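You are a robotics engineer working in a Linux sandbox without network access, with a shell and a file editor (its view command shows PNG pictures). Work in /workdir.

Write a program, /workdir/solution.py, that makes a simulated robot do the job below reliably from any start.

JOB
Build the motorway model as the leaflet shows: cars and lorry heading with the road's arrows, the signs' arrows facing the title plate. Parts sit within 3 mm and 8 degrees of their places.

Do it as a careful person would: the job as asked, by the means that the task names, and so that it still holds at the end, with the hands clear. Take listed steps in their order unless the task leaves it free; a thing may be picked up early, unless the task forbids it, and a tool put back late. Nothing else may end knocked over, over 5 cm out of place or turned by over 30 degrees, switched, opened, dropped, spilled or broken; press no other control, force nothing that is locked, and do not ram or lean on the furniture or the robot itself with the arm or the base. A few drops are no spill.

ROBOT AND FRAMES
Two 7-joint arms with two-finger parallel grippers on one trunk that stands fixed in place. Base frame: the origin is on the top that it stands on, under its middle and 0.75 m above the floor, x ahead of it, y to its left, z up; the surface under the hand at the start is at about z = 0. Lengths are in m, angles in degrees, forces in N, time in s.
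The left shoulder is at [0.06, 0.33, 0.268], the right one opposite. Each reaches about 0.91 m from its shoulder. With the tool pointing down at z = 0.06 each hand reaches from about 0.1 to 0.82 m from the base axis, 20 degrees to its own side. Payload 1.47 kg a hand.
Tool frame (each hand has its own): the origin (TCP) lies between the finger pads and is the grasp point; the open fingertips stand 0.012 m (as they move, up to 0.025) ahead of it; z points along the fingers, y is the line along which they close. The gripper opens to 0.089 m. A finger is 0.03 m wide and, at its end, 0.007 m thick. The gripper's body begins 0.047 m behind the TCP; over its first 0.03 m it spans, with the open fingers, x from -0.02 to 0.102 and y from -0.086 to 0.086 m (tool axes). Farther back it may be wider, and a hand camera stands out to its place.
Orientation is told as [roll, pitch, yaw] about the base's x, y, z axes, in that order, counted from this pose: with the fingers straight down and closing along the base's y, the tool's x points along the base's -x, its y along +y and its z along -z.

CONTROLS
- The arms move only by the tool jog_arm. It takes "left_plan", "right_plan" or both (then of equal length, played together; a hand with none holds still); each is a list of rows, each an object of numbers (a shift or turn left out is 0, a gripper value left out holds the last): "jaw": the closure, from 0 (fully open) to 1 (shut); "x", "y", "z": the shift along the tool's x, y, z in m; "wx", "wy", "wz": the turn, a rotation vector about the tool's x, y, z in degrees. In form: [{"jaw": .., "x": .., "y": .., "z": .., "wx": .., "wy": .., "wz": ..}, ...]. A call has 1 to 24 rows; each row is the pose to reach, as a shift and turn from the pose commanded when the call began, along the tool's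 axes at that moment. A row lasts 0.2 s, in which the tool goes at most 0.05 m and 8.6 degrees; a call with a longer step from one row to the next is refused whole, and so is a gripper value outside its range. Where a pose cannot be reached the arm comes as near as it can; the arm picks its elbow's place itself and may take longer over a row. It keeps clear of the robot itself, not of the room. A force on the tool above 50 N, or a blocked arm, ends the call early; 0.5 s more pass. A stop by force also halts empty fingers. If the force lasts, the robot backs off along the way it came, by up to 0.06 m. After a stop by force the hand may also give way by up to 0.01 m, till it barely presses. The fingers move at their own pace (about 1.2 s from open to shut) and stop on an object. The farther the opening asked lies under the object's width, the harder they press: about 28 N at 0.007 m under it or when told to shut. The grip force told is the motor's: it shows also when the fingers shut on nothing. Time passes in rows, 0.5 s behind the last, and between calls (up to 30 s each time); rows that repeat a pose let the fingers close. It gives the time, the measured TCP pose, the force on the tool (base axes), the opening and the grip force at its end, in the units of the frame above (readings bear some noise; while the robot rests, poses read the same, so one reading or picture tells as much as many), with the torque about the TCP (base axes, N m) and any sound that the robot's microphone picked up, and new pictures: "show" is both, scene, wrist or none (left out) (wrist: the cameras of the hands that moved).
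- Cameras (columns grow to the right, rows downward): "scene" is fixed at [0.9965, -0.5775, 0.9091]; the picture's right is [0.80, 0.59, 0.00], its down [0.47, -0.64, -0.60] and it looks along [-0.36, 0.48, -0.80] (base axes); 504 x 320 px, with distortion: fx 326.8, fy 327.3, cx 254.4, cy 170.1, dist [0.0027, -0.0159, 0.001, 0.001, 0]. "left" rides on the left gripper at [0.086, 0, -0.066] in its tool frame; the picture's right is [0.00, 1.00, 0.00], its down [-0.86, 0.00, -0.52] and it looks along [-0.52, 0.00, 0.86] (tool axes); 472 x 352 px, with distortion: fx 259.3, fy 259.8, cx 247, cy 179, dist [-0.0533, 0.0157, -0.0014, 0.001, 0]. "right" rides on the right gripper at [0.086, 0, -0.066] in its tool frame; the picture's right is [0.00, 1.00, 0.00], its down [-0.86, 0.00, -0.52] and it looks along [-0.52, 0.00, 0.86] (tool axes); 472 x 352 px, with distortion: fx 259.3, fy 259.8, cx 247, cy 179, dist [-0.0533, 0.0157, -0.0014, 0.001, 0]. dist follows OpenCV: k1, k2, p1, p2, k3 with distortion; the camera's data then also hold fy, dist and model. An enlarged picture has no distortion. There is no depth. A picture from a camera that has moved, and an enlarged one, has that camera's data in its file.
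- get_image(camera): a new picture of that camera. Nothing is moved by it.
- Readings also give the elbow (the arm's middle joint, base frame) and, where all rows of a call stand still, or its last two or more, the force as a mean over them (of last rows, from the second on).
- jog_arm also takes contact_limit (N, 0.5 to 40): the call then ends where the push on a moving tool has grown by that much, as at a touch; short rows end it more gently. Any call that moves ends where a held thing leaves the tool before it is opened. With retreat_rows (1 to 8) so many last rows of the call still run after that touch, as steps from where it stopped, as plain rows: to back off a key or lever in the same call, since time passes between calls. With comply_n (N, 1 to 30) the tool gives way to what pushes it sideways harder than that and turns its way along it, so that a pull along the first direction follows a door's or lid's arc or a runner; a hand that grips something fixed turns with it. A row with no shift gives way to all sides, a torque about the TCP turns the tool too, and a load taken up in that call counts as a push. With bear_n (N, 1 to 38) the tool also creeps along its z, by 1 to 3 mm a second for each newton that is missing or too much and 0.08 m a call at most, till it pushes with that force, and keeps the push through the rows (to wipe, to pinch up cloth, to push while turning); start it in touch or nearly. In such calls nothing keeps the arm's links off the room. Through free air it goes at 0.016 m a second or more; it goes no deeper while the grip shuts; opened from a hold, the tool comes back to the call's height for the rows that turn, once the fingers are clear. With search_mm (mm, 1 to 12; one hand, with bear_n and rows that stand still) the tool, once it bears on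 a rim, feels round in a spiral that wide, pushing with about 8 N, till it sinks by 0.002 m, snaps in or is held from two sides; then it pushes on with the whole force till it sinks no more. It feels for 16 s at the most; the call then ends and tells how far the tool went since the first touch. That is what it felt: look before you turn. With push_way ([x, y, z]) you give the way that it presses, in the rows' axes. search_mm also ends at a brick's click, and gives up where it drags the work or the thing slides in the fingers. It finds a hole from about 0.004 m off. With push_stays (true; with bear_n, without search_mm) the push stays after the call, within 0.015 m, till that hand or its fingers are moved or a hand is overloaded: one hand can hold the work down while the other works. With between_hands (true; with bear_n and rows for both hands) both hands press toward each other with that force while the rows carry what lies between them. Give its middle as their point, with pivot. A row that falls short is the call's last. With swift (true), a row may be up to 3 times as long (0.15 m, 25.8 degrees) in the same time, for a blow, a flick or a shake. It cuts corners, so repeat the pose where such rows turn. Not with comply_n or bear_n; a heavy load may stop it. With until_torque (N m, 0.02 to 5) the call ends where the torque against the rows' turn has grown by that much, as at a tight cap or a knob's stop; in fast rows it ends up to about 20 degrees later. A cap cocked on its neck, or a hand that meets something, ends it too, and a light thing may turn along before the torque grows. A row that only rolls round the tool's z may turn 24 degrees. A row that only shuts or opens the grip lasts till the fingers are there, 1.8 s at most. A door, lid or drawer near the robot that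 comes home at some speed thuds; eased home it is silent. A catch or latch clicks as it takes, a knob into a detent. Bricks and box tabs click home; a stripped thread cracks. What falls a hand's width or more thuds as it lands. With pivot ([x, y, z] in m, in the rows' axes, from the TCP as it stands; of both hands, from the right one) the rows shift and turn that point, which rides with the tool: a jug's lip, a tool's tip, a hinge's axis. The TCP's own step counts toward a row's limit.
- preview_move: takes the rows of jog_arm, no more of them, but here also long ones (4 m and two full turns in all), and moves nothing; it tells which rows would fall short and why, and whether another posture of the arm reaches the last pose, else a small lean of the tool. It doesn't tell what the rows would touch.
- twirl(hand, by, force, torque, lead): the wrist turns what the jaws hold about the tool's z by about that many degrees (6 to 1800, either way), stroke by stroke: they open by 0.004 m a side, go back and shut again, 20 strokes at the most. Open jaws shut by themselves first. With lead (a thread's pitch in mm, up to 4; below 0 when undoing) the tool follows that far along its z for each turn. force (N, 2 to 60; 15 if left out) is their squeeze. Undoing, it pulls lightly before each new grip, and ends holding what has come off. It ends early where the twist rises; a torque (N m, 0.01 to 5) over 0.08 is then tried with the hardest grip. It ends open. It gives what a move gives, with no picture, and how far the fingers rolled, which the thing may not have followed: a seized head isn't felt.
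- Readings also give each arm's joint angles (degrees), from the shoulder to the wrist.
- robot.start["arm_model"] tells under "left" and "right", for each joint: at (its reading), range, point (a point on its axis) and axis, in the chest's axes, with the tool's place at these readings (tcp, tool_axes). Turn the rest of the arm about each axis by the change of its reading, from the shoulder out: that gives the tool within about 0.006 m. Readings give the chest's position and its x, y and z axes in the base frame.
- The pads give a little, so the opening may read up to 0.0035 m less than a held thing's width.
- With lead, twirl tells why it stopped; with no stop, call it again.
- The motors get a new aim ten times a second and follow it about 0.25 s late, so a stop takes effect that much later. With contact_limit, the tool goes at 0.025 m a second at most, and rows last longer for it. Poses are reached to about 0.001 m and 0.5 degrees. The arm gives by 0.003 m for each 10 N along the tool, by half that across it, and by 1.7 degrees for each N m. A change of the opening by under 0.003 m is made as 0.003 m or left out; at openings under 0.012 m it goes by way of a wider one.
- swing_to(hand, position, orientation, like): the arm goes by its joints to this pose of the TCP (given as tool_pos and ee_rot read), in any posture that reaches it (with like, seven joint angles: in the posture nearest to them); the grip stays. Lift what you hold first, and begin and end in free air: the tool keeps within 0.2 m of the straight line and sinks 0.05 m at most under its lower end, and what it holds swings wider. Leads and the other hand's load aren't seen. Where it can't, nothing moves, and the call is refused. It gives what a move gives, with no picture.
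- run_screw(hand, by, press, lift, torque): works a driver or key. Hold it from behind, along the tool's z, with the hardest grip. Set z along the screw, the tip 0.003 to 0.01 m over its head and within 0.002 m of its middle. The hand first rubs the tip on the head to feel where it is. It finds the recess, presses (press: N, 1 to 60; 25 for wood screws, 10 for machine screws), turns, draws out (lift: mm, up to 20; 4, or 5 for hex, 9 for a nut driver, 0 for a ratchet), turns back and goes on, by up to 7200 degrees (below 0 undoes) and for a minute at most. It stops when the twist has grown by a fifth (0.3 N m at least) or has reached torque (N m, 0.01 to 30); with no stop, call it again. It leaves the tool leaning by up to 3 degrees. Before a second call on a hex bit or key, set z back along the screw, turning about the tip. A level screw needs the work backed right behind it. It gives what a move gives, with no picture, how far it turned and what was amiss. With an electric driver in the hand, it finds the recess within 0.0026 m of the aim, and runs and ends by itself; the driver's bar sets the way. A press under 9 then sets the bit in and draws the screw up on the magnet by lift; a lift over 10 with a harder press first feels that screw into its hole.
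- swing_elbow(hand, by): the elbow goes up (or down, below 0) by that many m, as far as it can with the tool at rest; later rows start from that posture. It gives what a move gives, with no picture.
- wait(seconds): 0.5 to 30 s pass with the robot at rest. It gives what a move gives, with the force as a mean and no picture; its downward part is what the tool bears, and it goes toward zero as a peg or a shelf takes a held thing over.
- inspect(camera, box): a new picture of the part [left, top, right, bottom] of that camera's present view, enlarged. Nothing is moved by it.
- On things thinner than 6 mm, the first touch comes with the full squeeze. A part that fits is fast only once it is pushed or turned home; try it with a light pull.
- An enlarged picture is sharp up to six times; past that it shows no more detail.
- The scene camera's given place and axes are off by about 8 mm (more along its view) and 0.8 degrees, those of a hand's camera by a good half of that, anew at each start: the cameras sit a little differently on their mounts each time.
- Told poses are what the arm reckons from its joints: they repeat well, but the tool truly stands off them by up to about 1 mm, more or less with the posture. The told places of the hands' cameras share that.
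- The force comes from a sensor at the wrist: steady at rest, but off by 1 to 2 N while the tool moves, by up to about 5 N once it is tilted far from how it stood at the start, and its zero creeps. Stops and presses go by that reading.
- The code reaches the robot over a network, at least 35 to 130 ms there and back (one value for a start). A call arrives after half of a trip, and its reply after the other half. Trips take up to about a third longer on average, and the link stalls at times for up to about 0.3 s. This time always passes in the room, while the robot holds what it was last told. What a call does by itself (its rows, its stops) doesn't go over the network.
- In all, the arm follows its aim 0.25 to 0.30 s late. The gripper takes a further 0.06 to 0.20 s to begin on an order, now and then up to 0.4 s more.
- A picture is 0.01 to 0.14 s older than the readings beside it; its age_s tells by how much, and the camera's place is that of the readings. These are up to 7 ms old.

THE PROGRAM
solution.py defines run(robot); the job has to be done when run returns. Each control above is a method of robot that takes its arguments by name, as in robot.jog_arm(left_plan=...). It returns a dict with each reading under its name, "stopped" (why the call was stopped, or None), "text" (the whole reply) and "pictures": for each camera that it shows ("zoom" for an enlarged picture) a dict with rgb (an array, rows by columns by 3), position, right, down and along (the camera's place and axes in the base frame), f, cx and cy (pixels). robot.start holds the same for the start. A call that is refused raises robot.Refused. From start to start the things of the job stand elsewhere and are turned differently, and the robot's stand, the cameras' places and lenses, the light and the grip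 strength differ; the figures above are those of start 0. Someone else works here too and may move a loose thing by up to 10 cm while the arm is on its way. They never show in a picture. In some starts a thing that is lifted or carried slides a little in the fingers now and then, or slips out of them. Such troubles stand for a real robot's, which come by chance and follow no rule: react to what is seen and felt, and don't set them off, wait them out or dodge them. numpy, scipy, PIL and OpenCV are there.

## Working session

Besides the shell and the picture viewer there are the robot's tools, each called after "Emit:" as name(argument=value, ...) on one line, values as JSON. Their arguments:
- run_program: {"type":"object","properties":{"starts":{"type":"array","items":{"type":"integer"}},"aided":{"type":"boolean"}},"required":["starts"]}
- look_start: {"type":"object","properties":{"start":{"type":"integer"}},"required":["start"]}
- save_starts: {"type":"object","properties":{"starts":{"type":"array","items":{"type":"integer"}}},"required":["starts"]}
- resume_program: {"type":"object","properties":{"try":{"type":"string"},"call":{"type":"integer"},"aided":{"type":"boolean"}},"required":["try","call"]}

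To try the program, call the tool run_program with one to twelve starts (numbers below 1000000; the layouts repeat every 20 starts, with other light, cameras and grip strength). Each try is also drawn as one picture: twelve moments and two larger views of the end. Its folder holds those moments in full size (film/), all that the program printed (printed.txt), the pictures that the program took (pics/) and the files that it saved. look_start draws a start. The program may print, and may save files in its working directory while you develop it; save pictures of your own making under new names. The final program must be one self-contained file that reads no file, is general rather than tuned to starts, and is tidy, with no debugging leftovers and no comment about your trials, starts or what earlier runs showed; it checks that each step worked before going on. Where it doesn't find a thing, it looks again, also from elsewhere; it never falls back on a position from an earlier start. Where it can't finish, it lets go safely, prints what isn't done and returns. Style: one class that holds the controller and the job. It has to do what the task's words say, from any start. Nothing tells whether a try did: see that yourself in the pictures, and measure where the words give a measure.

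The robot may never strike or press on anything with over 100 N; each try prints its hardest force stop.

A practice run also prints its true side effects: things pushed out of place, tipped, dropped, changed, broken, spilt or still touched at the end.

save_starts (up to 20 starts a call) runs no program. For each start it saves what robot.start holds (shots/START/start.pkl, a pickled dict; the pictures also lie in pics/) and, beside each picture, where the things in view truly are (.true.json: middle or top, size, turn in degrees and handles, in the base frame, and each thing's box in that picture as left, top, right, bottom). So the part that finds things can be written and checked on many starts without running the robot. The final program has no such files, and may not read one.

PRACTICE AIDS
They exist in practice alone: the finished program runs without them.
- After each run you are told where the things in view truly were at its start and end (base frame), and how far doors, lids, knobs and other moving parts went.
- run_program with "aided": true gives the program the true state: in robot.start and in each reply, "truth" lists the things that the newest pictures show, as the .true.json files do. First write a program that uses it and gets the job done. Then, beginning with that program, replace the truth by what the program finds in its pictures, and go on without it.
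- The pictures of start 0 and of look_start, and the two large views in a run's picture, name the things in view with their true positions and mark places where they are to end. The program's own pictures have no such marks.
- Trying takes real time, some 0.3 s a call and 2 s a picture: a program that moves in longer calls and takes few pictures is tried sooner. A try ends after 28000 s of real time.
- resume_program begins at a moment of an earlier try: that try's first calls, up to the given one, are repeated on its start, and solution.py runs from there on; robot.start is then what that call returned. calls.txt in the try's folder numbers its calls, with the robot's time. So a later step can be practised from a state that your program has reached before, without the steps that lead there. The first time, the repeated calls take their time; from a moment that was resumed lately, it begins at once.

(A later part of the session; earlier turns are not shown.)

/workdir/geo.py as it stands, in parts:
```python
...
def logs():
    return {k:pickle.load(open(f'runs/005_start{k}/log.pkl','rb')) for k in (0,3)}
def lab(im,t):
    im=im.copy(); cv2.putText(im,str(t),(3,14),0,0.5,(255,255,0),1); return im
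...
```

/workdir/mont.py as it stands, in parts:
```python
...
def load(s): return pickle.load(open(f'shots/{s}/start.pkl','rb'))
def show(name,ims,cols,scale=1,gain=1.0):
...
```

```bash
cd /workdir; cat dev.py exlib.py fitbase2.py fitparts.py mont.py geo.py
```

```text
import sys,glob,pickle,time
exec(open('/workdir/src/a_geom.py').read()); exec(open('/workdir/src/c_vision.py').read())
from mont import show
from geo import logs,lab,ortho,tri,onz
np.set_printoptions(precision=3,suppress=True,linewidth=170)
def overlay(view,items,gain=1.3,scale=1):
    im=np.clip(view.rgb*gain,0,255).astype(np.uint8)
    if scale!=1: im=cv2.resize(im,None,fx=scale,fy=scale,interpolation=cv2.INTER_CUBIC)
    for it in items:
        l=outline(it[0],it[1],view,it[2] if len(it)>2 else ())
        for p in l.pixels: cv2.circle(im,tuple((((p+.5)*scale-.5)*16).astype(int)),10,(255,0,255),-1,cv2.LINE_AA,4)
    return im
def shapefit(fn,P,free,poses,obs,vtrust,ptrust=None,spreads=(2,1,.6,.4,.3,.25),quiet=False,pprior=3.0):
    """obs: list of [instance, view, correction(6)] ; returns P, poses"""
    P=dict(P); P0=dict(P); n=len(free); keys=list(poses); pose0=dict(poses); poses=dict(poses)
    for sp in spreads:
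        S=fn(P); D=[]
        for k in free:
            Q=dict(P); Q[k]+=0.003; S2=fn(Q)
            j=cKDTree(np.c_[S2.points,S2.out*2e-4]).query(np.c_[S.points,S.out*2e-4])[1]
            d=(S2.points[j]-S.points)/0.003; d[np.linalg.norm(d,axis=1)>0.012]=0
            D.append((d,(S2.rounding[j]-S.rounding)/0.003))
        N=n+6*len(keys)+6*len(obs); H=np.zeros((N,N)); g=np.zeros(N); sup=[]
        for m,(key,v,c) in enumerate(obs):
            T=nudged(poses[key],c); l=outline(S,T,v)
            if len(l.index)==0: sup.append(0); continue
            sc=max(sp*MM*np.median(l.gain),.9); gap,w=match(v,l,S.brighter[l.index],sc)
            sup.append(np.mean(w*np.exp(-.5*(gap/sc)**2)))
            w=w/(1+(gap/(.8*sc))**2)**2/sc**2
            J=np.zeros((len(gap),N))
            for a,(d,dr) in enumerate(D):
                J[:,a]=(l.slope[:,:3]*d[l.index]).sum(1)+dr[l.index]*np.where(l.rim,l.gain,(l.slope[:,:3]*S.out[l.index]).sum(1))
            a=n+6*keys.index(key); J[:,a:a+6]=l.slope; b=n+6*len(keys)+6*m; J[:,b:b+6]=l.slope
            H+=J.T@(J*w[:,None]); g+=J.T@(w*gap)
            H[b:b+6,b:b+6]+=vtrust; g[b:b+6]-=vtrust@c
        for m in range(len(obs)):
            b=n+6*len(keys)+6*m; H[b:b+6,b:b+6]+=np.eye(6)
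        for a,k in enumerate(free): H[a,a]+=pprior**-2; g[a]+=(P0[k]-P[k])*pprior**-2
        for m,k in enumerate(keys):
            a=n+6*m; W=(ptrust or {}).get(k,trust(5,5)); H[a:a+6,a:a+6]+=W; g[a:a+6]+=W@offset(poses[k],pose0[k])
        C=np.linalg.inv(H); x=C@g
        for a,k in enumerate(free): P[k]+=x[a]
        for m,k in enumerate(keys): poses[k]=nudged(poses[k],x[n+6*m:n+6*m+6])
        for m,o in enumerate(obs): o[2]=o[2]+x[n+6*len(keys)+6*m:][:6]
    if not quiet: print(', '.join('%s=%.2f(%.2f)'%(k,P[k],C[a,a]**.5) for a,k in enumerate(free))); print('support',np.array(sup))
    return P,poses
def pp(T): return '%s rot %s'%(T[:3,3]*1e3,Rotation.from_matrix(T[:3,:3]).as_euler('xyz',degrees=True))
_L=None
def calview(k,i):
    global _L
    _L=_L or logs(); e=_L[k][i]; v=develop(e['pic']); C=pickle.load(open('/workdir/cal.pkl','rb')).get((k,e['cam']),np.eye(4)); v.pose=v.told@C
    v.pic=dict(e['pic'],position=v.pose[:3,3],right=v.pose[:3,0],down=v.pose[:3,1],along=v.pose[:3,2]); return v
import numpy as np, cv2, pickle, os, time
from scipy.spatial.transform import Rotation as Rot
R0=np.diag([-1.,1,-1])
def rot(rpy): return Rot.from_euler('xyz',rpy,degrees=True).as_matrix()@R0
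def rpy(R): return Rot.from_matrix(R@R0).as_euler('xyz',degrees=True)
class X:
    def __init__(s,robot):
        s.r=robot; s.st=dict(robot.start); s.log=[]
    def up(s,r):
        s.st.update({k:v for k,v in r.items() if k!='pictures'}); return r
    def pose(s,h): return np.array(s.st[h+'_tool_pos']),rot(s.st[h+'_ee_rot'])
    def move(s,h,p,R=None,jaw=None,step=0.04,**kw):
        for _ in range(6):
            p0,Ra=s.pose(h)
            if R is None: R=Ra
            d=Ra.T@(np.array(p)-p0); w=Rot.from_matrix(Ra.T@R).as_rotvec(degrees=True)
            n=max(1,int(np.ceil(max(np.linalg.norm(d)/step,np.linalg.norm(w)/8))))
            rows=[]
            for i in range(1,min(n,24)+1):
                a=i/n; row=dict(zip(['x','y','z','wx','wy','wz'],map(float,np.r_[d*a,w*a])))
                if jaw is not None: row['jaw']=jaw
                rows.append(row)
            r=s.up(s.r.jog_arm(**{h+'_plan':rows},**kw))
            if n<=24 or r['stopped']: return r
    def swing(s,h,p,R,**kw):
        return s.up(s.r.swing_to(hand=h,position=[float(v) for v in p],orientation=[float(v) for v in rpy(R)],**kw))
    def jaw(s,h,j): return s.up(s.r.jog_arm(**{h+'_plan':[{'jaw':j}]}))
    def shot(s,h,box=None,tag=''):
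        r=s.r.get_image(camera=h) if box is None else s.r.inspect(camera=h,box=[float(v) for v in box])
        p=list(r['pictures'].values())[0]
        s.log.append(dict(tag=tag,cam=h,pic=p,st=dict(s.st),truth=r.get('truth')))
        return p
    def save(s): pickle.dump(s.log,open('log.pkl','wb'))
    def truth(s,name): return [t for t in s.r.start['truth'] if name in t['name']]
    def zoom_at(s,h,P,z=6,tag=''):
        p,R=s.pose(h); c=s.r.start['pictures'][h]
        q=R.T@(np.array(P)-p)-[0.086,0,-0.066]
        q=np.array([[0,1,0],[-.856,0,-.517],[-.517,0,.856]])@q
        u=q[:2]/q[2]*c['f']+[c['cx'],c['cy']]
        w,hh=472/z/2,352/z/2
        u=np.clip(u,[w,hh],[472-w,352-hh])
        return s.shot(h,[u[0]-w,u[1]-hh,u[0]+w,u[1]+hh],tag)
def axrot(a,t):
    K=np.array([[0,-a[2],a[1]],[a[2],0,-a[0]],[-a[1],a[0],0]])
    return np.eye(3)+np.sin(t)[:,None,None]*K+(1-np.cos(t))[:,None,None]*(K@K)
class Arm:
    def __init__(s,start,h):
        m=start['arm_model'][h]; C=np.array(start['chest axes']).T; c=np.array(start['chest position'])
        s.at=np.radians(m['at']); s.lim=np.radians(m['range']); s.pt=np.array(m['point'])+[0,0,c[2]]
        s.ax=np.array(m['axis']); s.ax/=np.linalg.norm(s.ax,axis=1)[:,None]
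        s.tcp=np.array(m['tcp'])+[0,0,c[2]]; s.R=np.array(m['tool_axes']).T; s.h=h
    def fk(s,q):
        q=np.atleast_2d(q); R=np.tile(np.eye(3),(len(q),1,1)); t=np.zeros((len(q),3)); P=[];A=[]
        for i in range(7):
            P.append(R@s.pt[i]+t); A.append(R@s.ax[i])
            Rn=R@axrot(s.ax[i],q[:,i]-s.at[i]); t=P[-1]-Rn@s.pt[i]; R=Rn
        return R@s.tcp+t,R@s.R,np.stack(P,1),np.stack(A,1)
    def ik(s,p,R):
        az=np.arctan2(p[1]-s.pt[0][1],p[0]-s.pt[0][0])
        q=np.array([[az*s.ax[0][2],0.2,0,1.5,0,1.3,t] for t in (-2,0,2)])
        for it in range(60):
            pp,RR,P,A=s.fk(q)
            e=np.c_[p-pp,0.3*Rot.from_matrix(R@RR.transpose(0,2,1)).as_rotvec()]
            J=np.concatenate([np.cross(A,pp[:,None]-P),0.3*A],2).transpose(0,2,1); J[:,:,2]=0
            dq=(J.transpose(0,2,1)@np.linalg.solve(J@J.transpose(0,2,1)+1e-4*np.eye(6),e[...,None]))[...,0]
            q=np.clip(q+np.clip(dq,-.4,.4),s.lim[:,0]+.05,s.lim[:,1]-.05)
        k=np.argmin(np.linalg.norm(e,axis=1)+1e-5*abs(q[:,6]))
        return q[k],np.linalg.norm(e[k])
def viewpose(P,e,a,dist,pitch=0):
    e,ar=np.radians(e),np.radians(a)
    C=np.array(P)+dist*np.array([-np.sin(e)*np.cos(ar),-np.sin(e)*np.sin(ar),np.cos(e)])
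    R=rot([0,pitch,a]); return C-R@[0.086,0,-0.066],R
def go(x,h,p,R):
    arm=Arm(x.r.start,h); q,err=arm.ik(np.array(p),R)
    if err>0.002: print('unreachable',h,np.round(p,3),np.round(rpy(R))); return False
    t0=time.time(); T0=x.st['t']; q0=x.st[h+'_joint angles']
    try: r=x.swing(h,p,R,like=[float(v) for v in np.degrees(q)])
    except x.r.Refused as ex: print('refused',ex); return False
    print(h,'dq %.0f'%np.abs(np.degrees(q)-q0).max(),'T %.1f real %.1f'%(x.st['t']-T0,time.time()-t0),'qerr',np.round(np.array(x.st[h+'_joint angles'])-np.degrees(q)),'perr',np.round(1000*(x.pose(h)[0]-p),1),r['stopped'])
    return True
def view(x,h,P,e,a,dist,z,tag,pitch=0):
    arm=Arm(x.r.start,h)
    for da,dp in [(0,0),(-14,0),(14,0),(0,-15),(180,0),(150,0)]:
        if abs(da)>90 and e>20: continue
        d=dist
        while True:
            p,R=viewpose(P,e,a+da,d,pitch+dp)
            if p[2]>(0.128 if P[1]<-0.15 else 0.098): break
            d+=0.005
        if arm.ik(p,R)[1]<0.001: break
    if go(x,h,p,R):
        t0=time.time()
        if z>1: x.zoom_at(h,P,z,tag)
        else: x.shot(h,None,tag)
        print('  pic',tag,'%.1f'%(time.time()-t0)); return True
from dev import *
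P=dict(l1=14,l2=86,dx=50,d0=121,dp=34,dl=16,a1=32,a2=68,ya=105,yb=100,tip=15,tail=13,neck=2,aw=13.5,sw=4,th=16,w=6,l=16,sq=7,tr=3,H=8,ch=1.5,tp=3,half=130)
def marks(p):
    m=[]
    for s in (1,-1):
        for x in (p['l1'],p['l2']): m.append(patch('white','+z',0,[(s*x,-128),(s*x,128)],RIDGE))
        for k in range(8):
            y=p['d0']-k*p['dp']; h=p['dl']/2; x=s*p['dx']
            m.append(patch('white','+z',0,[(x,y-h+1),(x,y+h-1)],RIDGE))
        for x,y in ((p['a1'],p['yb']),(p['a2'],p['ya'])):
            for e in (1,-1):
                t=p['tail']; n=p['neck']; w=p['sw']/2; W=p['aw']/2
                m.append(patch('white','+z',0,[(s*x+a,e*y+s*b) for a,b in [(-w,-t),(w,-t),(w,n),(W,n),(0,p['tip']),(-W,n),(-w,n)]],1))
    return m
def pegs(p):
    f=lambda x,y,w,l: peg('grey',x,y,0,w,l,p['H'],p['ch'],p['tp'])
    return [f(x,y,p['w'],p['l']) for x,y in [(0,96),(0,0),(0,-96),(-68,35),(-68,-50),(34,-45),(68,30)]]+[f(x,y,p['sq'],p['sq']) for x,y in [(0,48),(0,-48),(110,100),(-110,100)]]+[lathe('grey',[(p['tr'],0),(p['tr'],p['H']-p['tp']),(p['tr']-p['ch'],p['H'])],12,a) for a in [(-110,-8),(-110,-98),(110,-70)]]
_skin=skin
def shp(p): return build([block('green',2*p['half'],2*p['half'],(-p['th'],0))]+pegs(p),marks(p),1.5)
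import dev; dev.skin=lambda b,h,s:_skin(b,h,0.05)
L=logs(); F=pickle.load(open('basefit1.pkl','rb'))[1]
V={ki:develop(L[ki[0]][ki[1]]['pic']) for ki in F}
obs=[[ki,V[ki],np.zeros(6)] for ki in F]
P,F=shapefit(shp,P,[k for k in P if k not in('l2','d0','dp','dl')],F,obs,trust(.001,.0001),spreads=(1,.7,.5,.4,.3,.3,.2))
S=shp(P); info={ki:fit(S,F[ki],[(V[ki],())],F[ki],trust(5,1),(.3,.3)) for ki in F}
pickle.dump({ki:(r.pose,r.weights) for ki,r in info.items()},open('basefit2.pkl','wb'))
show('a',[overlay(V[ki],[(S,F[ki])],scale=2)[:500] for ki in [(3,10),(3,12)]],2)
# hand-eye
MOUNT={h:frame([.0862,0,z],np.array([[0,1,0],[-.8559,0,-.5172],[-.5172,0,.8559]]).T) for h,z in(('left',-.0658),('right',-.0673))}
CAL={}
for k,hs in [(0,['left']),(0,['right']),(3,['right'])]:
  for h in hs:
    ks=[ki for ki in F if ki[0]==k and L[k][ki[1]]['cam']==h]; B=shift(.502,0,.022)@turn('z',90); C=np.eye(4)
    for it in range(3):
        H=np.zeros((12,12)); g=np.zeros(12); res=[]
        for ki in ks:
            told=V[ki].told; seen=inverse(told)@info[ki].pose; T=told@C@seen
            J=np.c_[np.eye(6),-adjoint(inverse(seen))]; A=adjoint(inverse(seen))
            W=np.linalg.inv(np.linalg.inv(info[ki].weights+1e-3*np.eye(6))+A@np.linalg.inv(trust(.3,.03))@A.T)
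            e=offset(B,T); H+=J.T@W@J; g+=J.T@W@e; res.append(e*[1e3,1e3,1e3,57,57,57])
        W=trust([50,50,.01],[.01,.01,5]); H[:6,:6]+=W; H[6:,6:]+=trust(6,.6); g[6:]+=trust(6,.6)@offset(C,np.eye(4))
        x=np.linalg.solve(H,g); B=nudged(B,x[:6]); C=nudged(C,x[6:])
    print(k,h,'base',pp(B),'cam',pp(C)); print(np.array(res).round(2)); CAL[k,h]=C
pickle.dump(CAL,open('cal.pkl','wb'))
from dev import *
import dev
_skin=skin; dev.skin=lambda b,h,s:_skin(b,h,0.02)
def car(p):
    w=p['w']/2
    cabin=[(s*a/2,y,z) for s in(1,-1) for a,y,z in[(p['cw'],p['f0'],p['h']),(p['cw'],p['b0'],p['h']),(p['cw2'],p['f1'],p['rz']),(p['cw2'],p['b1'],p['rz'])]]
    return build([block('w',p['w'],p['l'],(0,p['h']),p['r']),solid('dark',cabin),block('w',p['rw'],(p['b1'],p['f1']),(p['rz'],17),.3)],
      [patch('dark',n+'x',s*(w+p['wo']),disc(y,p['wz'],p['wr']),-1) for n,s in(('+',1),('-',-1)) for y in(p['wy'],-p['wy'])]+[patch('dark','-z',0,oblong(0,p['sy'],p['sw'],p['sl']))],1)
def lorry(p):
    w=p['w']/2
    return build([block('dark',p['w'],92,(0,p['h'])),block('red',p['cw'],(p['c0'],p['c1']),(p['cz'],p['H']),p['r']),peg('dark',0,p['py'],p['h'],6,16,p['ph'],1.4,3)],
      [patch('dark',n+'x',s*(w+.2),disc(p[y],5,5),-1) for n,s in(('+',1),('-',-1)) for y in('w1','w2','w3','w4')]+[patch('dark',n+'x',s*(p['cw']/2+.2),oblong(p['gy'],p['gz'],p['gl'],p['gh']),-1) for n,s in(('+',1),('-',-1))]+[patch('dark','+y',p['c1']+.2,oblong(0,p['fz'],p['fw'],p['fh']),-1)],1)
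def cont(p): return build([block('b',p['w'],p['l'],(0,p['h']),p['r'])],[patch('dark','-z',0,oblong(0,p['sy'],p['sw'],p['sl']))],1)
def hedge(p): return build([block('g',p['w'],p['l'],(0,p['h']),p['r'])],[],1)
def tree(p):
    a=np.radians([-75,-45,-15,15,45,75])
    return build([lathe('b',[(p['r'],0),(p['r'],p['h']),(p['r2'],p['h2'])]),rod('b',(0,0,p['h2']-2),(0,0,28),p['tr']),lathe('g',[(p['R']*np.cos(t),p['cz']+p['Rz']*np.sin(t)) for t in a],12)],[patch('dark','-z',0,disc(0,0,p['sr']))],1)
def post(p): return build([block('g',p['fw'],p['fw'],(0,p['fh']),p['fr']),block('g',p['w'],p['w'],(p['fh']-2,p['h']),p['r']),peg('g',0,0,p['h'],p['pw'],p['pw'],p['H']-p['h'],p['ch'],p['tp'])],[patch('dark','-z',0,oblong(0,0,p['sw'],p['sw']))],1)
def lamp(p): return build([block('g',p['fw'],p['fw'],(0,p['fh']),.4),rod('g',(0,0,p['fh']-2),(0,0,p['h']),p['r'])]+[q for s in(1,-1) for q in(rod('g',(0,0,p['a0']),(s*20,0,p['a1']),p['ar']),block('g',sorted((s*p['x0'],s*p['x1'])),p['hw'],(p['z0'],p['z1']),.8))],[],1)
def sign(p): return build([block('g',p['fl'],p['fw'],(0,p['fh']),.4),block('c',p['l'],p['t'],(p['z0'],p['z1']),.4)],[],1)
def beam(p):
    return build([block('g',p['l'],p['w'],(0,p['h']))]+[rod('w',(-p['l']/2+1,s*p['ry'],z),(p['l']/2-1,s*p['ry'],z),p['rr']) for s in(1,-1) for z in(p['z0'],p['z1'])]+[peg('w',p[k],0,p['h'],16,p['pw'],p['ph'],1.4,3) for k in('p1','p2','p3')],
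      [patch('dark','+z',p['h'],oblong(s*p['hx'],0,p['hw'],p['hw']),-1) for s in(1,-1)],1)
def at(c,yaw,mid,lie=np.eye(4)): return shift(*c)@turn('z',yaw)@lie@shift(0,0,-mid*MM)
J={
'car':(car,dict(w=18,l=44,h=10.5,r=1.5,cw=16,cw2=15,f0=9.5,b0=-20,f1=3,b1=-18,rz=16,rw=15.5,wo=.2,wz=3.7,wr=3.6,wy=13.5,sy=0,sw=6.6,sl=16.6),[([at([.61,.18,.0145],-168,8.5)],0,[6,7,8,9]),([at([.705,.067,.009],y,8.5,turn('y',t)) for y in(14,194) for t in(90,-90)],0,[10,11])]),
'lorry':(lorry,dict(w=22,h=12,cw=24,c0=23.5,c1=46,cz=12,H=36,r=1.5,py=-13,ph=8,w1=-36,w2=-24,w3=14,w4=35,gy=39,gz=26,gl=9.5,gh=8,fz=26,fw=20,fh=9),[([at([.459,.512,.018],44,18)],0,[20,21,22,23,24])]),
'cont':(cont,dict(w=23,l=61,h=26,r=.5,sy=0,sw=6.6,sl=16.6),[([at([.709,.288,.0115],y,13,turn('y',t)) for y in range(-30,-5,4) for t in(90,-90)],0,[12,13,14])]),
'hedge':(hedge,dict(w=16,l=56,h=16,r=2),[([at([.439,.329,.014],-170,8)],0,[25,26])]),
'tree':(tree,dict(r=9.5,h=9,r2=4,h2=14,tr=2.8,R=16.5,Rz=16,cz=40,sr=3.3),[([at([.514,.334,.034],0,28)],0,[15,16]),([at([.626,.567,.015],y,28,turn('y',79)) for y in range(-110,-50,4)],0,[17,18,19])]),
'post':(post,dict(fw=22,fh=12,fr=.5,w=12,h=64,r=.8,pw=7,H=75,ch=1.4,tp=3,sw=7.6),[([at([.585,-.492,.0375],-117,37.5)],3,[14,15,16]),([at([.506,-.492,.009],y,37.5,turn('y',96)) for y in(-96,84,-6,174)],3,[17,18])]),
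'lamp':(lamp,dict(fw=15,fh=14.5,h=77,r=1.8,a0=76,a1=88,ar=1.3,x0=19,x1=29,hw=4.1,z0=87,z1=90),[([at([.597,-.315,.0515],151,45.5)],3,[19,20,21,22])]),
'sign':(sign,dict(fl=26,fw=13,fh=11,l=50,t=3,z0=11,z1=42),[([at([.459,-.1775,.006],y,0) for y in (55,58,61)],0,[39,40,41,42]),([at([.454,-.36,.006],14,0)],0,[43,44]),([at([.5215,-.408,.006],9,0)],0,[45,46])]),
'beam':(beam,dict(l=240,w=18,h=20,ry=9,rr=1,z0=.5,z1=20,p1=-66,p2=0,p3=66,pw=7,ph=8,hx=110,hw=8),[([at([.397,-.3297,.006],95.2,0)],0,[34,35,36,37,38])]),
}
if __name__=='__main__':
  ims=[]
  try: R=pickle.load(open('parts.pkl','rb'))
  except: R={}
  for nm in sys.argv[1:]:
    fn,P,inst=J[nm]; S=fn(P); poses={}; obs=[]; pt={}
    for n,(cands,k,ids) in enumerate(inst):
        vs=[calview(k,i) for i in ids]
        poses[n]=max((fit(S,g,[(v,()) for v in vs],g,trust(2,2),(2,2,1.5,1,.6)) for g in cands),key=lambda r:r.support).pose
        obs+=[[n,v,np.zeros(6)] for v in vs]
        if abs(cands[0][2,2])>.99: poses[n]=shift(*poses[n][:2,3],cands[0][2,3])@turn('z',heading(poses[n])); pt[n]=trust([3,3,.2],[.05,.05,3])
    print('==',nm); P,poses=shapefit(fn,P,list(P),poses,obs,trust(.25,.04),pt,spreads=(1.2,1,1,.8,.6,.5,.4,.3,.25,.2),pprior=1.0)
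    for n in poses: print('  ',pp(poses[n]))
    S=fn(P); R[nm]=(P,poses); ov=[overlay(v,[(S,nudged(poses[n],c))]) for n,v,c in obs]; ims+=[ov[1],ov[-1]]
  pickle.dump(R,open('parts.pkl','wb')); show('a',ims,5 if len(ims)>16 else 4,.8)
import sys,pickle,cv2,numpy as np
def load(s): return pickle.load(open(f'shots/{s}/start.pkl','rb'))
def show(name,ims,cols,scale=1,gain=1.0):
    h=max(i.shape[0] for i in ims); w=max(i.shape[1] for i in ims)
    rows=(len(ims)+cols-1)//cols
    M=np.zeros((rows*h,cols*w,3),np.uint8)
    for k,i in enumerate(ims):
        M[k//cols*h:k//cols*h+i.shape[0],k%cols*w:k%cols*w+i.shape[1]]=i
    M=np.clip(M*float(gain),0,255).astype(np.uint8)
    if scale!=1: M=cv2.resize(M,None,fx=scale,fy=scale,interpolation=cv2.INTER_CUBIC if scale>1 else cv2.INTER_AREA)
    cv2.imwrite('v/'+name+'.png',M[...,::-1])
import numpy as np, cv2, pickle
def ray(p,uv):
    uv=np.array(uv,float).reshape(-1,1,2)
    K=np.array([[p['f'],0,p['cx']],[0,p.get('fy',p['f']),p['cy']],[0,0,1]])
    n=cv2.undistortPoints(uv,K,np.array(p.get('dist',np.zeros(5)),float)).reshape(-1,2)
    return n[:,:1]*p['right']+n[:,1:]*p['down']+p['along']
def onz(p,uv,z):
    d=ray(p,uv); return p['position']+d*((z-p['position'][2])/d[:,2])[:,None]
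def tri(obs):
    A=0;b=0
    for p,uv in obs:
        d=ray(p,uv)[0]; d/=np.linalg.norm(d); M=np.eye(3)-np.outer(d,d); A=A+M; b=b+M@p['position']
    return np.linalg.solve(A,b)
def logs():
    return {k:pickle.load(open(f'runs/005_start{k}/log.pkl','rb')) for k in (0,3)}
def lab(im,t):
    im=im.copy(); cv2.putText(im,str(t),(3,14),0,0.5,(255,255,0),1); return im
def proj(p,X):
    q=(np.asarray(X)-p['position'])@np.array([p['right'],p['down'],p['along']]).T
    x,y=q[...,0]/q[...,2],q[...,1]/q[...,2]
    if 'dist' in p:
        k1,k2,p1,p2,k3=p['dist']; r=x*x+y*y; g=1+r*(k1+r*(k2+r*k3))
        x,y=x*g+2*p1*x*y+p2*(r+2*x*x),y*g+p1*(r+2*y*y)+2*p2*x*y
    return np.stack([x*p['f']+p['cx'],y*p.get('fy',p['f'])+p['cy']],-1)
def ortho(p,o,ex,ey,xr,yr,res,grid=10,gain=1.3):
    "picture of the plane o+ex*x+ey*y (mm ranges), y up"
    xs=np.arange(xr[0],xr[1],res); ys=np.arange(yr[1],yr[0],-res)
    X=np.array(o)+1e-3*(xs[None,:,None]*np.array(ex)+ys[:,None,None]*np.array(ey))
    uv=proj(p,X).astype(np.float32); im=cv2.remap(p['rgb'],uv[...,0],uv[...,1],cv2.INTER_CUBIC)
    im=np.clip(im*gain,0,255).astype(np.uint8)
    if grid:
        for x in np.arange(np.ceil(xr[0]/grid)*grid,xr[1],grid):
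            u=int(round((x-xr[0])/res)); cv2.line(im,(u,0),(u,6),(255,255,0)); cv2.putText(im,'%d'%x,(u-8,17),0,0.33,(255,255,0))
            for y in np.arange(np.ceil(yr[0]/grid)*grid,yr[1],grid): cv2.circle(im,(u,int(round((yr[1]-y)/res))),1,(255,0,255),-1)
        for y in np.arange(np.ceil(yr[0]/grid)*grid,yr[1],grid):
            v=int(round((yr[1]-y)/res)); cv2.putText(im,'%d'%y,(1,v+3),0,0.33,(255,255,0))
    return im
```

View /workdir/start0/pics/000_scene.png

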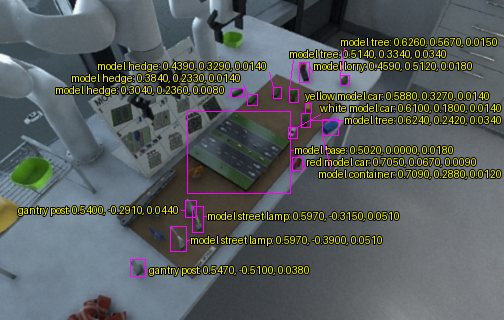

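```bash
cd /workdir; cat ex2.py; python3 -c "
from mont import *
from geo import *
L=logs()
show('a',[lab(L[0][i]['pic']['rgb'],i) for i in (27,28,29,0)]+[lab(L[3][i]['pic']['rgb'],i) for i in (23,24,25,26,33)],3,1,1.2)
show('b',[load(s)['pictures']['scene']['rgb'] for s in range(20)],4,0.9,1.1)
s=load(0); print(s.keys()); print(s['arm_model'])
"
```

```text
def run(robot):
    x=X(robot); T=robot.start['truth']
    first=any(abs(t['centre'][0]-0.304)<0.002 for t in x.truth('hedge'))
    B=np.array([0.502,0,0.022])
    try:
        if first:
            h='left'; go(x,'right',[0.4,-0.45,0.33],rot([0,0,20]))
            for e,a,d,z in [(25,0,.33,1.3),(25,-90,.33,1.3),(25,-170,.33,1.3),(25,90,.33,1.3),(50,-45,.33,1.3)]: view(x,h,B,e,a,d,z,'base')
            view(x,h,B+[.13,0,-.005],50,-125,.28,3,'plate')
            for nm,P,vs in [('white',[.61,.18,.014],[(3,12,.22,6),(58,12,.27,6),(58,102,.27,6),(58,-78,.27,6)]),
                ('red',[.705,.067,.009],[(3,-40,.22,6),(58,14,.3,6)]),
                ('cont',[.709,.288,.012],[(12,0,.22,4),(58,-44,.27,5),(55,46,.27,6)]),
                ('tree',[.514,.334,.034],[(60,0,.27,5),(3,0,.25,6)]),
                ('lytree',[.626,.567,.015],[(3,20,.22,5),(58,-20,.27,5),(58,-90,.27,6)]),
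                ('lorry',[.459,.512,.018],[(3,44,.22,3.3),(58,44,.27,4),(55,-46,.27,5),(58,134,.27,5),(58,-136,.27,4)]),
                ('hedge',[.439,.329,.014],[(3,10,.22,5),(58,-125,.27,5)])]:
                for e,a,d,z in vs: view(x,h,P,e,a,d,z,nm)
            for P in [[.40,.25,0],[.6,.25,0],[.52,.47,0]]: view(x,h,P,15,0,.36,1.3,'survey',20)
            go(x,h,[0.45,0.45,0.3],rot([0,0,-10]))
            h='right'
            for e,a,d,z in [(25,0,.33,1.3),(25,90,.33,1.3),(25,170,.33,1.3),(25,-90,.33,1.3)]: view(x,h,B,e,a,d,z,'base')
            for nm,P,vs in [('beamA',[.411,-.42,.014],[(3,5,.22,4),(58,170,.27,4.5),(55,95,.27,5)]),('beamB',[.402,-.332,.014],[(3,5,.3,1.8),(55,170,.3,1.8)]),
                ('orange',[.46,-.179,.025],[(3,0,.24,5),(50,45,.3,5),(58,135,.3,5),(55,-135,.3,5)]),('green',[.462,-.363,.025],[(55,110,.32,5),(55,-70,.32,5)]),('blue',[.528,-.409,.025],[(55,110,.32,5),(55,-70,.32,5)])]:
                for e,a,d,z in vs: view(x,h,P,e,a,d,z,nm)
        else:
            h='right'; go(x,'left',[0.4,0.45,0.33],rot([0,0,-20]))
            for e,a,d,z in [(25,0,.33,1.3),(25,90,.33,1.3),(25,170,.33,1.3),(25,-90,.33,1.3),(50,45,.33,1.3)]: view(x,h,B,e,a,d,z,'base')
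            for P in [[.44,-.065,.022],[.565,-.065,.022],[.565,.065,.022],[.44,.065,.022]]: view(x,h,P,10,0,.25,2.3,'basetop')
            for P in [[.41,-.11,.026],[.43,0,.026],[.54,0,.026],[.58,-.09,.026],[.48,.07,.026]]: view(x,h,P,57,105,.24,5,'peg')
            for nm,P,vs in [('post',[.585,-.492,.038],[(3,-27,.25,6),(58,-27,.3,4.5),(58,63,.3,4.5)]),('lypost',[.506,-.492,.009],[(3,-6,.22,4),(58,-96,.3,6)]),
                ('lamp',[.597,-.315,.051],[(3,-29,.27,5),(58,61,.3,4),(58,-29,.3,4),(58,151,.3,4)])]:
                for e,a,d,z in vs: view(x,h,P,e,a,d,z,nm)
            for P in [[.40,-.25,0],[.6,-.25,0],[.42,-.45,0],[.6,-.45,0]]: view(x,h,P,15,0,.36,1.3,'survey',20)
            view(x,h,[.25,0,.1],45,170,.4,1,'leaflet')
            go(x,h,[.45,-.2,.2],rot([0,0,0]))
            for j in [0,0.5,0.8,1]:
                x.jaw(h,j); print(j,x.st['right_grip_width'],x.st['t'])
            x.jaw(h,0.75)
            for a,l in [(0,'side'),(90,'front')]:
                go(x,h,[.45,-.15,.2],rot([0,0,a]))
                go(x,'left',[.45,0.14,.25],rot([0,-45,-90])); x.shot('left',None,'grip'+l)
                x.log[-1]['other']=x.pose('right'); x.zoom_at('left',[.45,-.15,.22],3,'grip'+l)
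            x.jaw(h,0); x.zoom_at('left',[.45,-.15,.22],2.5,'gripopen')
            go(x,'left',[0.4,0.45,0.33],rot([0,0,-20]))
            go(x,h,[.5,-.22,.15],rot([0,0,90])); x.move(h,[.5,-.22,.045])
            for j in [0,0.4,0.6,0.8,0.9]:
                x.jaw(h,j); t0=time.time(); T0=x.st['t']
                r=x.move(h,[.5,-.22,.01],step=0.003,contact_limit=2.0); print('touch',j,x.st['right_grip_width'],x.st['right_tool_pos'],x.st['right_ft_force'],r['stopped'],x.st['t']-T0,time.time()-t0)
                x.move(h,[.5,-.22,.045])
            print(r['text']); x.shot(h,None,'fingers')
            x.move(h,[.5,-.22,.15])
    finally: x.save()
dict_keys(['stopped', 'text', 't', 'left_tool_pos', 'left_ee_rot', 'left_ft_force', 'left_moment', 'left_grip_width', 'left_gripper_force', 'left_joint angles', 'left_elbow', 'right_tool_pos', 'right_ee_rot', 'right_ft_force', 'right_moment', 'right_grip_width', 'right_gripper_force', 'right_joint angles', 'right_elbow', 'chest position', 'chest axes', 'pictures', 'arm_model'])
{'left': {'at': [44.42, -23.55, -10.02, 120.59, -4.01, 82.68, -144.23], 'range': [[-175.0, 175.0], [-116.0, 118.0], [-175.0, 175.0], [-3.0, 181.0], [-175.0, 175.0], [-95.0, 178.0], [-175.0, 175.0]], 'point': [[0.06, 0.33, 0.0], [0.06, 0.33, 0.0], [-0.0236, 0.4119, 0.2686], [0.0166, 0.3853, 0.2893], [0.3036, 0.1856, 0.3222], [0.3036, 0.1856, 0.3222], [0.3652, 0.1412, 0.2252]], 'axis': [[0.0, 0.0, -1.0], [0.6999, 0.7142, 0.0], [0.2854, -0.2797, -0.9167], [0.5753, 0.815, -0.0695], [-0.8051, 0.5792, 0.1277], [0.584, 0.8118, -0.0001], [0.0003, -0.0001, 1.0]], 'slides': [False, False, False, False, False, False, False], 'tcp': [0.3652, 0.1412, 0.0754], 'tool_axes': [[-1.0, -0.0007, 0.0003], [-0.0007, 1.0, 0.0001], [-0.0003, 0.0001, -1.0]]}, 'right': {'at': [91.33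, -38.24, -52.31, 119.24, -29.34, 86.86, -132.5], 'range': [[-175.0, 175.0], [-116.0, 118.0], [-175.0, 175.0], [-3.0, 181.0], [-175.0, 175.0], [-95.0, 178.0], [-175.0, 175.0]], 'point': [[0.06, -0.33, 0.0], [0.06, -0.33, 0.0], [0.0642, -0.5113, 0.2302], [0.1052, -0.4851, 0.25], [0.3664, -0.2557, 0.2992], [0.3664, -0.2557, 0.2992], [0.4177, -0.1994, 0.2023]], 'axis': [[0.0, 0.0, 1.0], [-0.9997, -0.0232, 0.0], [0.0143, -0.6188, 0.7854], [-0.6256, 0.6072, 0.4898], [0.6736, 0.7372, -0.0534], [-0.7382, 0.6746, 0.0005], [0.0005, 0.0013, -1.0]], 'slides': [False, False, False, False, False, False, False], 'tcp': [0.4177, -0.1992, 0.0525], 'tool_axes': [[-1.0, -0.0013, -0.0005], [-0.0013, 1.0, 0.0013], [0.0005, 0.0013, -1.0]]}}
```

View /workdir/v/a.png

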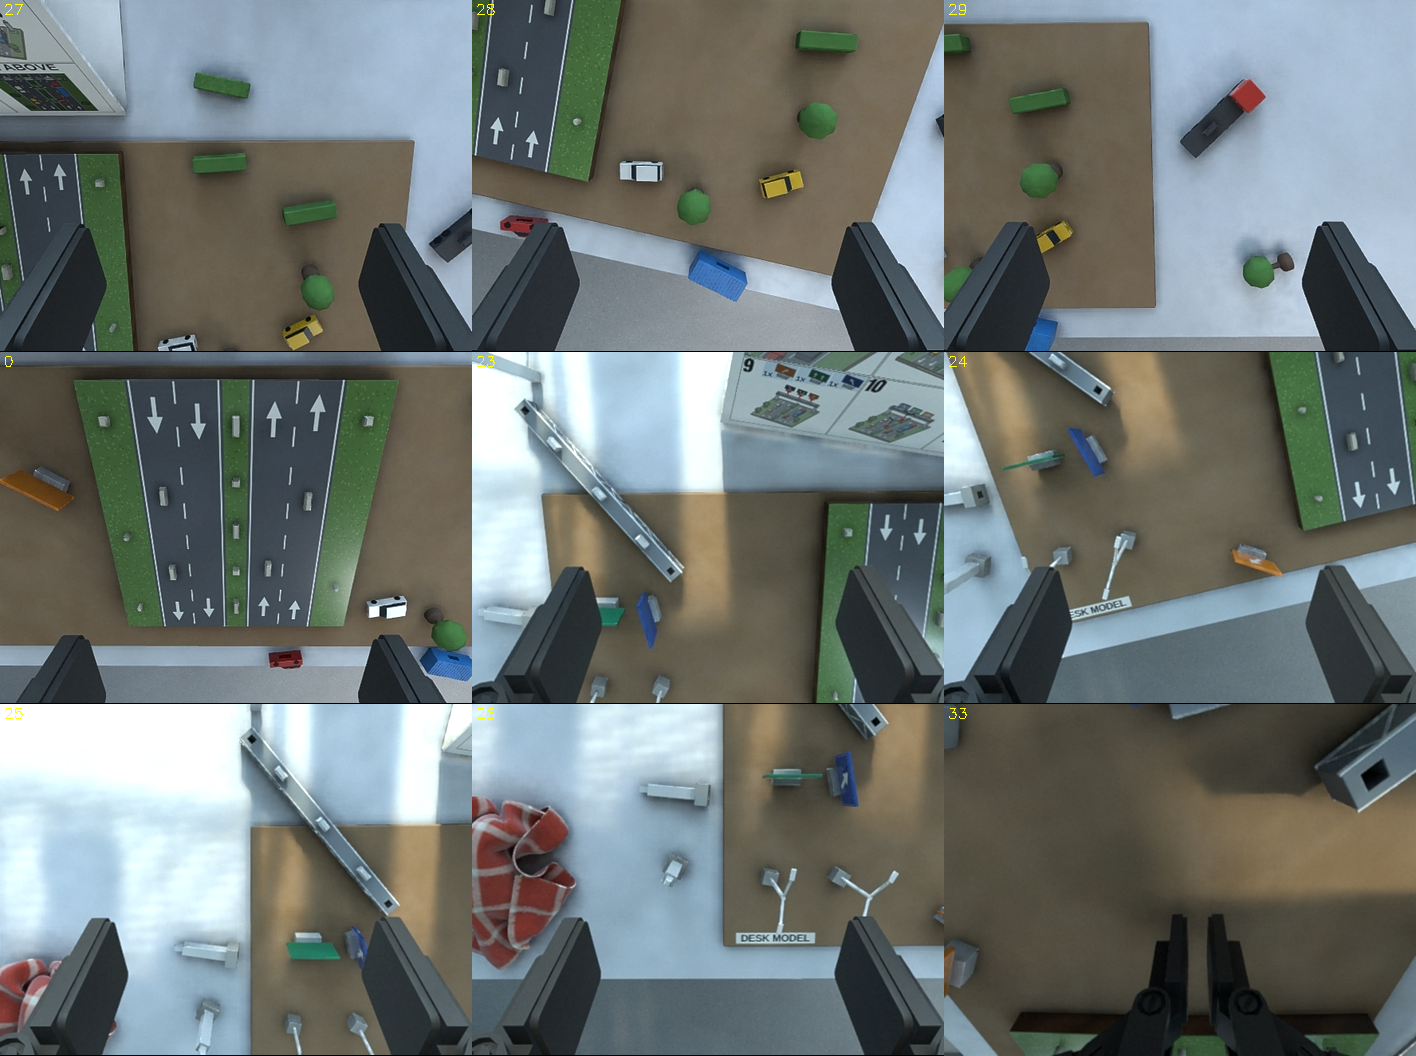

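View /workdir/v/b.png

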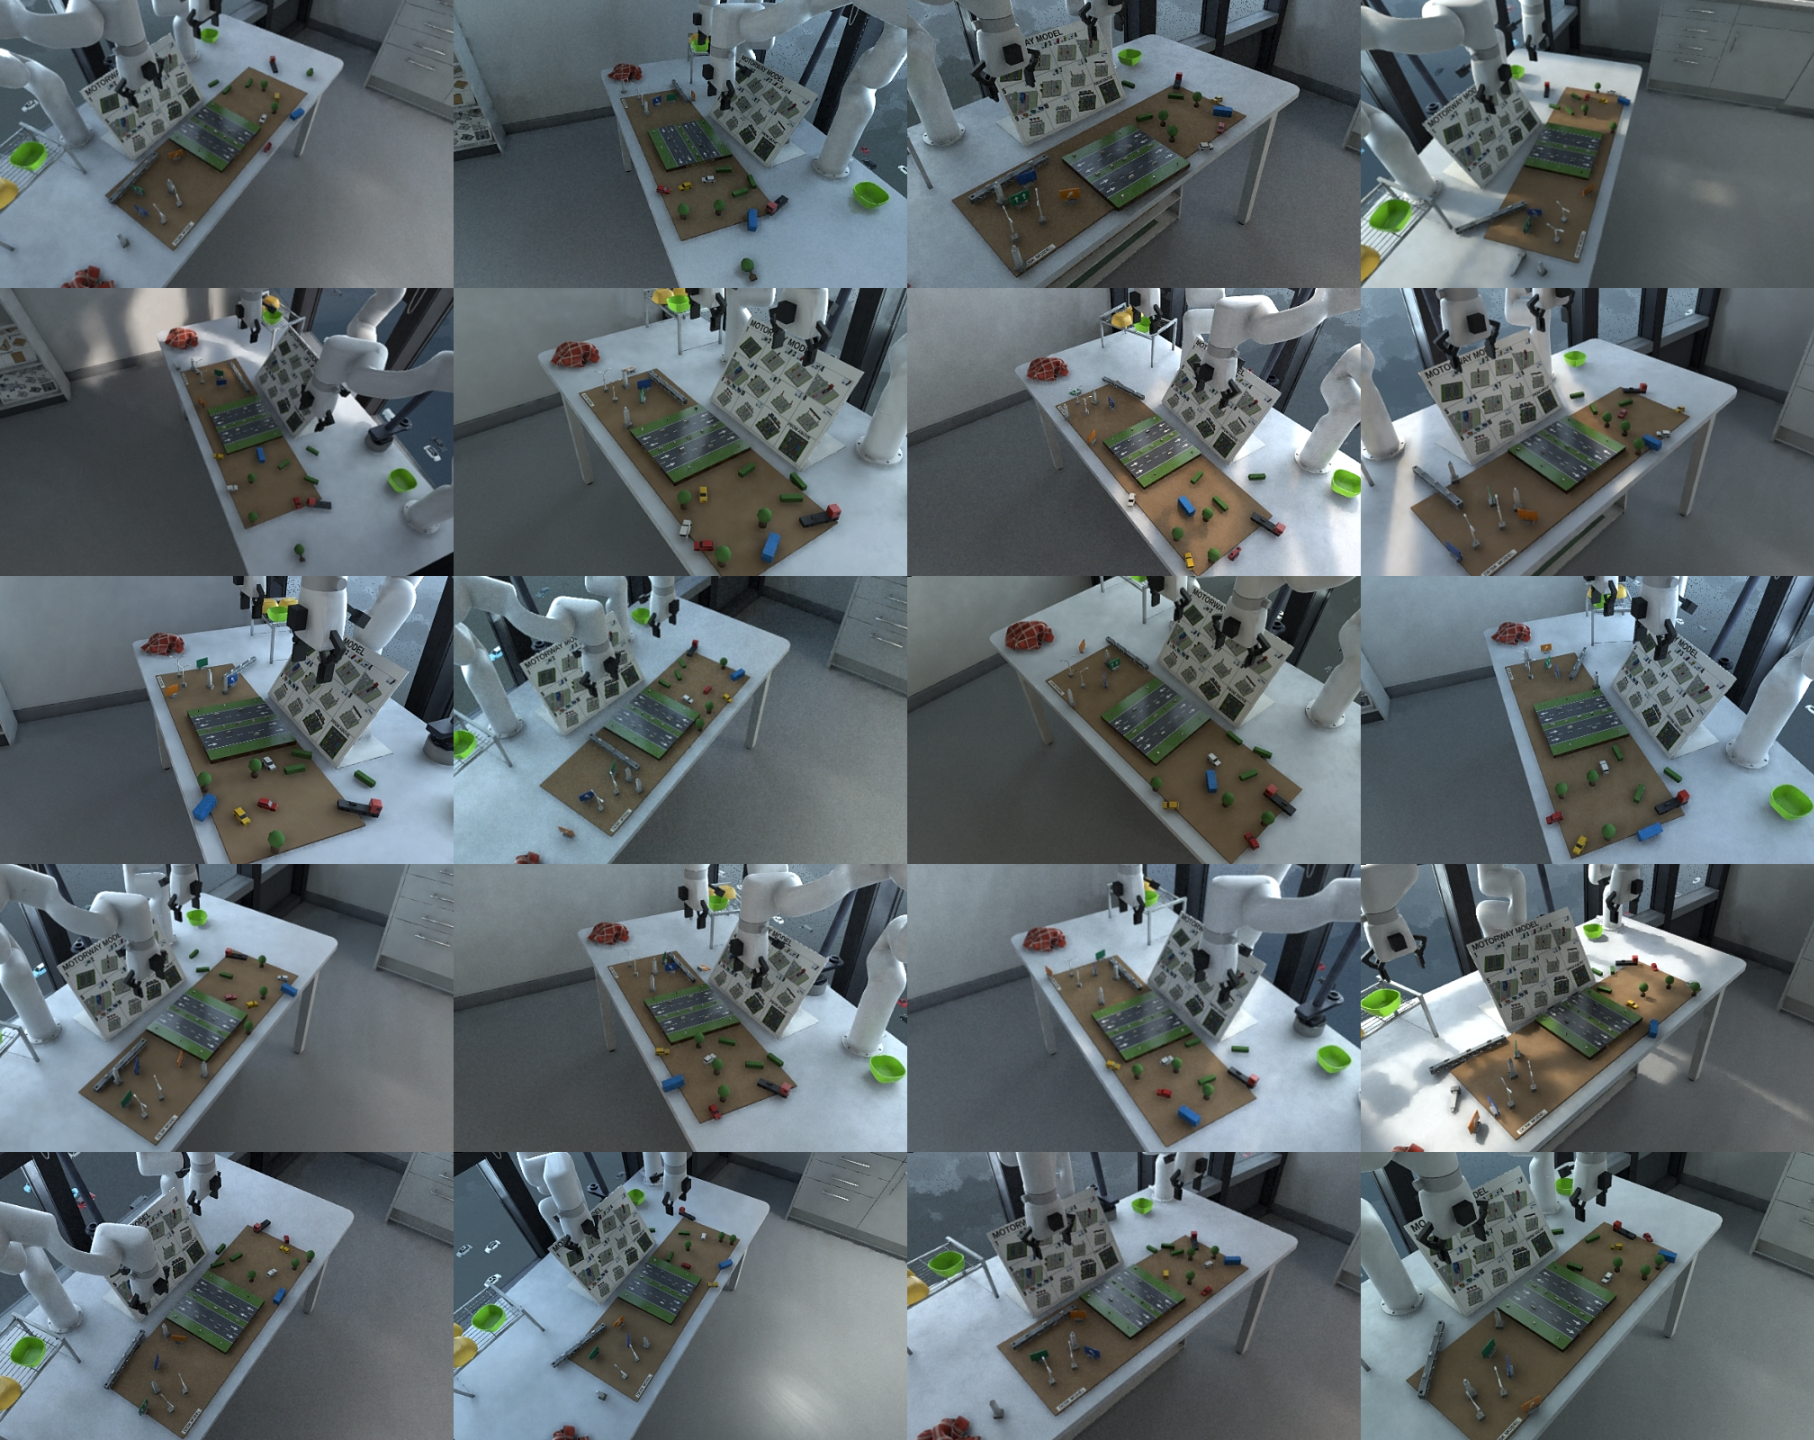

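```bash
cd /workdir; python3 -c "
from mont import *
from geo import *
L=logs()
show('a',[lab(L[0][i]['pic']['rgb'],i) for i in (40,41,42,43,44,45,46,12,13,14,10,11,15,18,26,35)],4,0.8,1.4)
import pickle
R=pickle.load(open('parts.pkl','rb'))
for k in R: print(k,{a:round(float(b),1) for a,b in R[k][0].items()})
"
```

```text
car {'w': 18.1, 'l': 44.0, 'h': 10.8, 'r': 1.4, 'cw': 15.3, 'cw2': 15.5, 'f0': 9.6, 'b0': -20.3, 'f1': 3.2, 'b1': -18.2, 'rz': 16.0, 'rw': 16.3, 'wo': 0.1, 'wz': 3.8, 'wr': 3.7, 'wy': 13.5, 'sy': 0.1, 'sw': 7.2, 'sl': 16.3}
lorry {'w': 24.0, 'h': 12.1, 'cw': 24.4, 'c0': 22.9, 'c1': 46.1, 'cz': 12.0, 'H': 36.1, 'r': 2.7, 'py': -14.1, 'ph': 8.4, 'w1': -36.1, 'w2': -24.1, 'w3': 13.9, 'w4': 34.9, 'gy': 38.6, 'gz': 26.9, 'gl': 9.5, 'gh': 8.1, 'fz': 27.3, 'fw': 20.9, 'fh': 9.2}
cont {'w': 23.1, 'l': 60.8, 'h': 25.8, 'r': 0.3, 'sy': -0.0, 'sw': 6.5, 'sl': 16.7}
hedge {'w': 16.0, 'l': 55.9, 'h': 16.8, 'r': 2.1}
tree {'r': 9.6, 'h': 8.8, 'r2': 3.6, 'h2': 14.0, 'tr': 3.0, 'R': 17.0, 'Rz': 16.7, 'cz': 39.8, 'sr': 2.6}
post {'fw': 21.8, 'fh': 13.0, 'fr': 1.3, 'w': 12.2, 'h': 64.0, 'r': 1.1, 'pw': 6.1, 'H': 74.9, 'ch': 1.2, 'tp': 1.9, 'sw': 7.6}
lamp {'fw': 14.9, 'fh': 14.7, 'h': 77.0, 'r': 1.8, 'a0': 76.0, 'a1': 88.0, 'ar': 1.2, 'x0': 19.4, 'x1': 29.0, 'hw': 4.1, 'z0': 87.5, 'z1': 89.9}
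sign {'fl': 28.0, 'fw': 15.1, 'fh': 11.6, 'l': 49.9, 't': 3.0, 'z0': 12.0, 'z1': 42.4}
beam {'l': 240.0, 'w': 16.7, 'h': 18.6, 'ry': 8.2, 'rr': 0.6, 'z0': -0.3, 'z1': 18.7, 'p1': -66.2, 'p2': -0.3, 'p3': 65.2, 'pw': 7.0, 'ph': 8.3, 'hx': 111.0, 'hw': 7.2}
```

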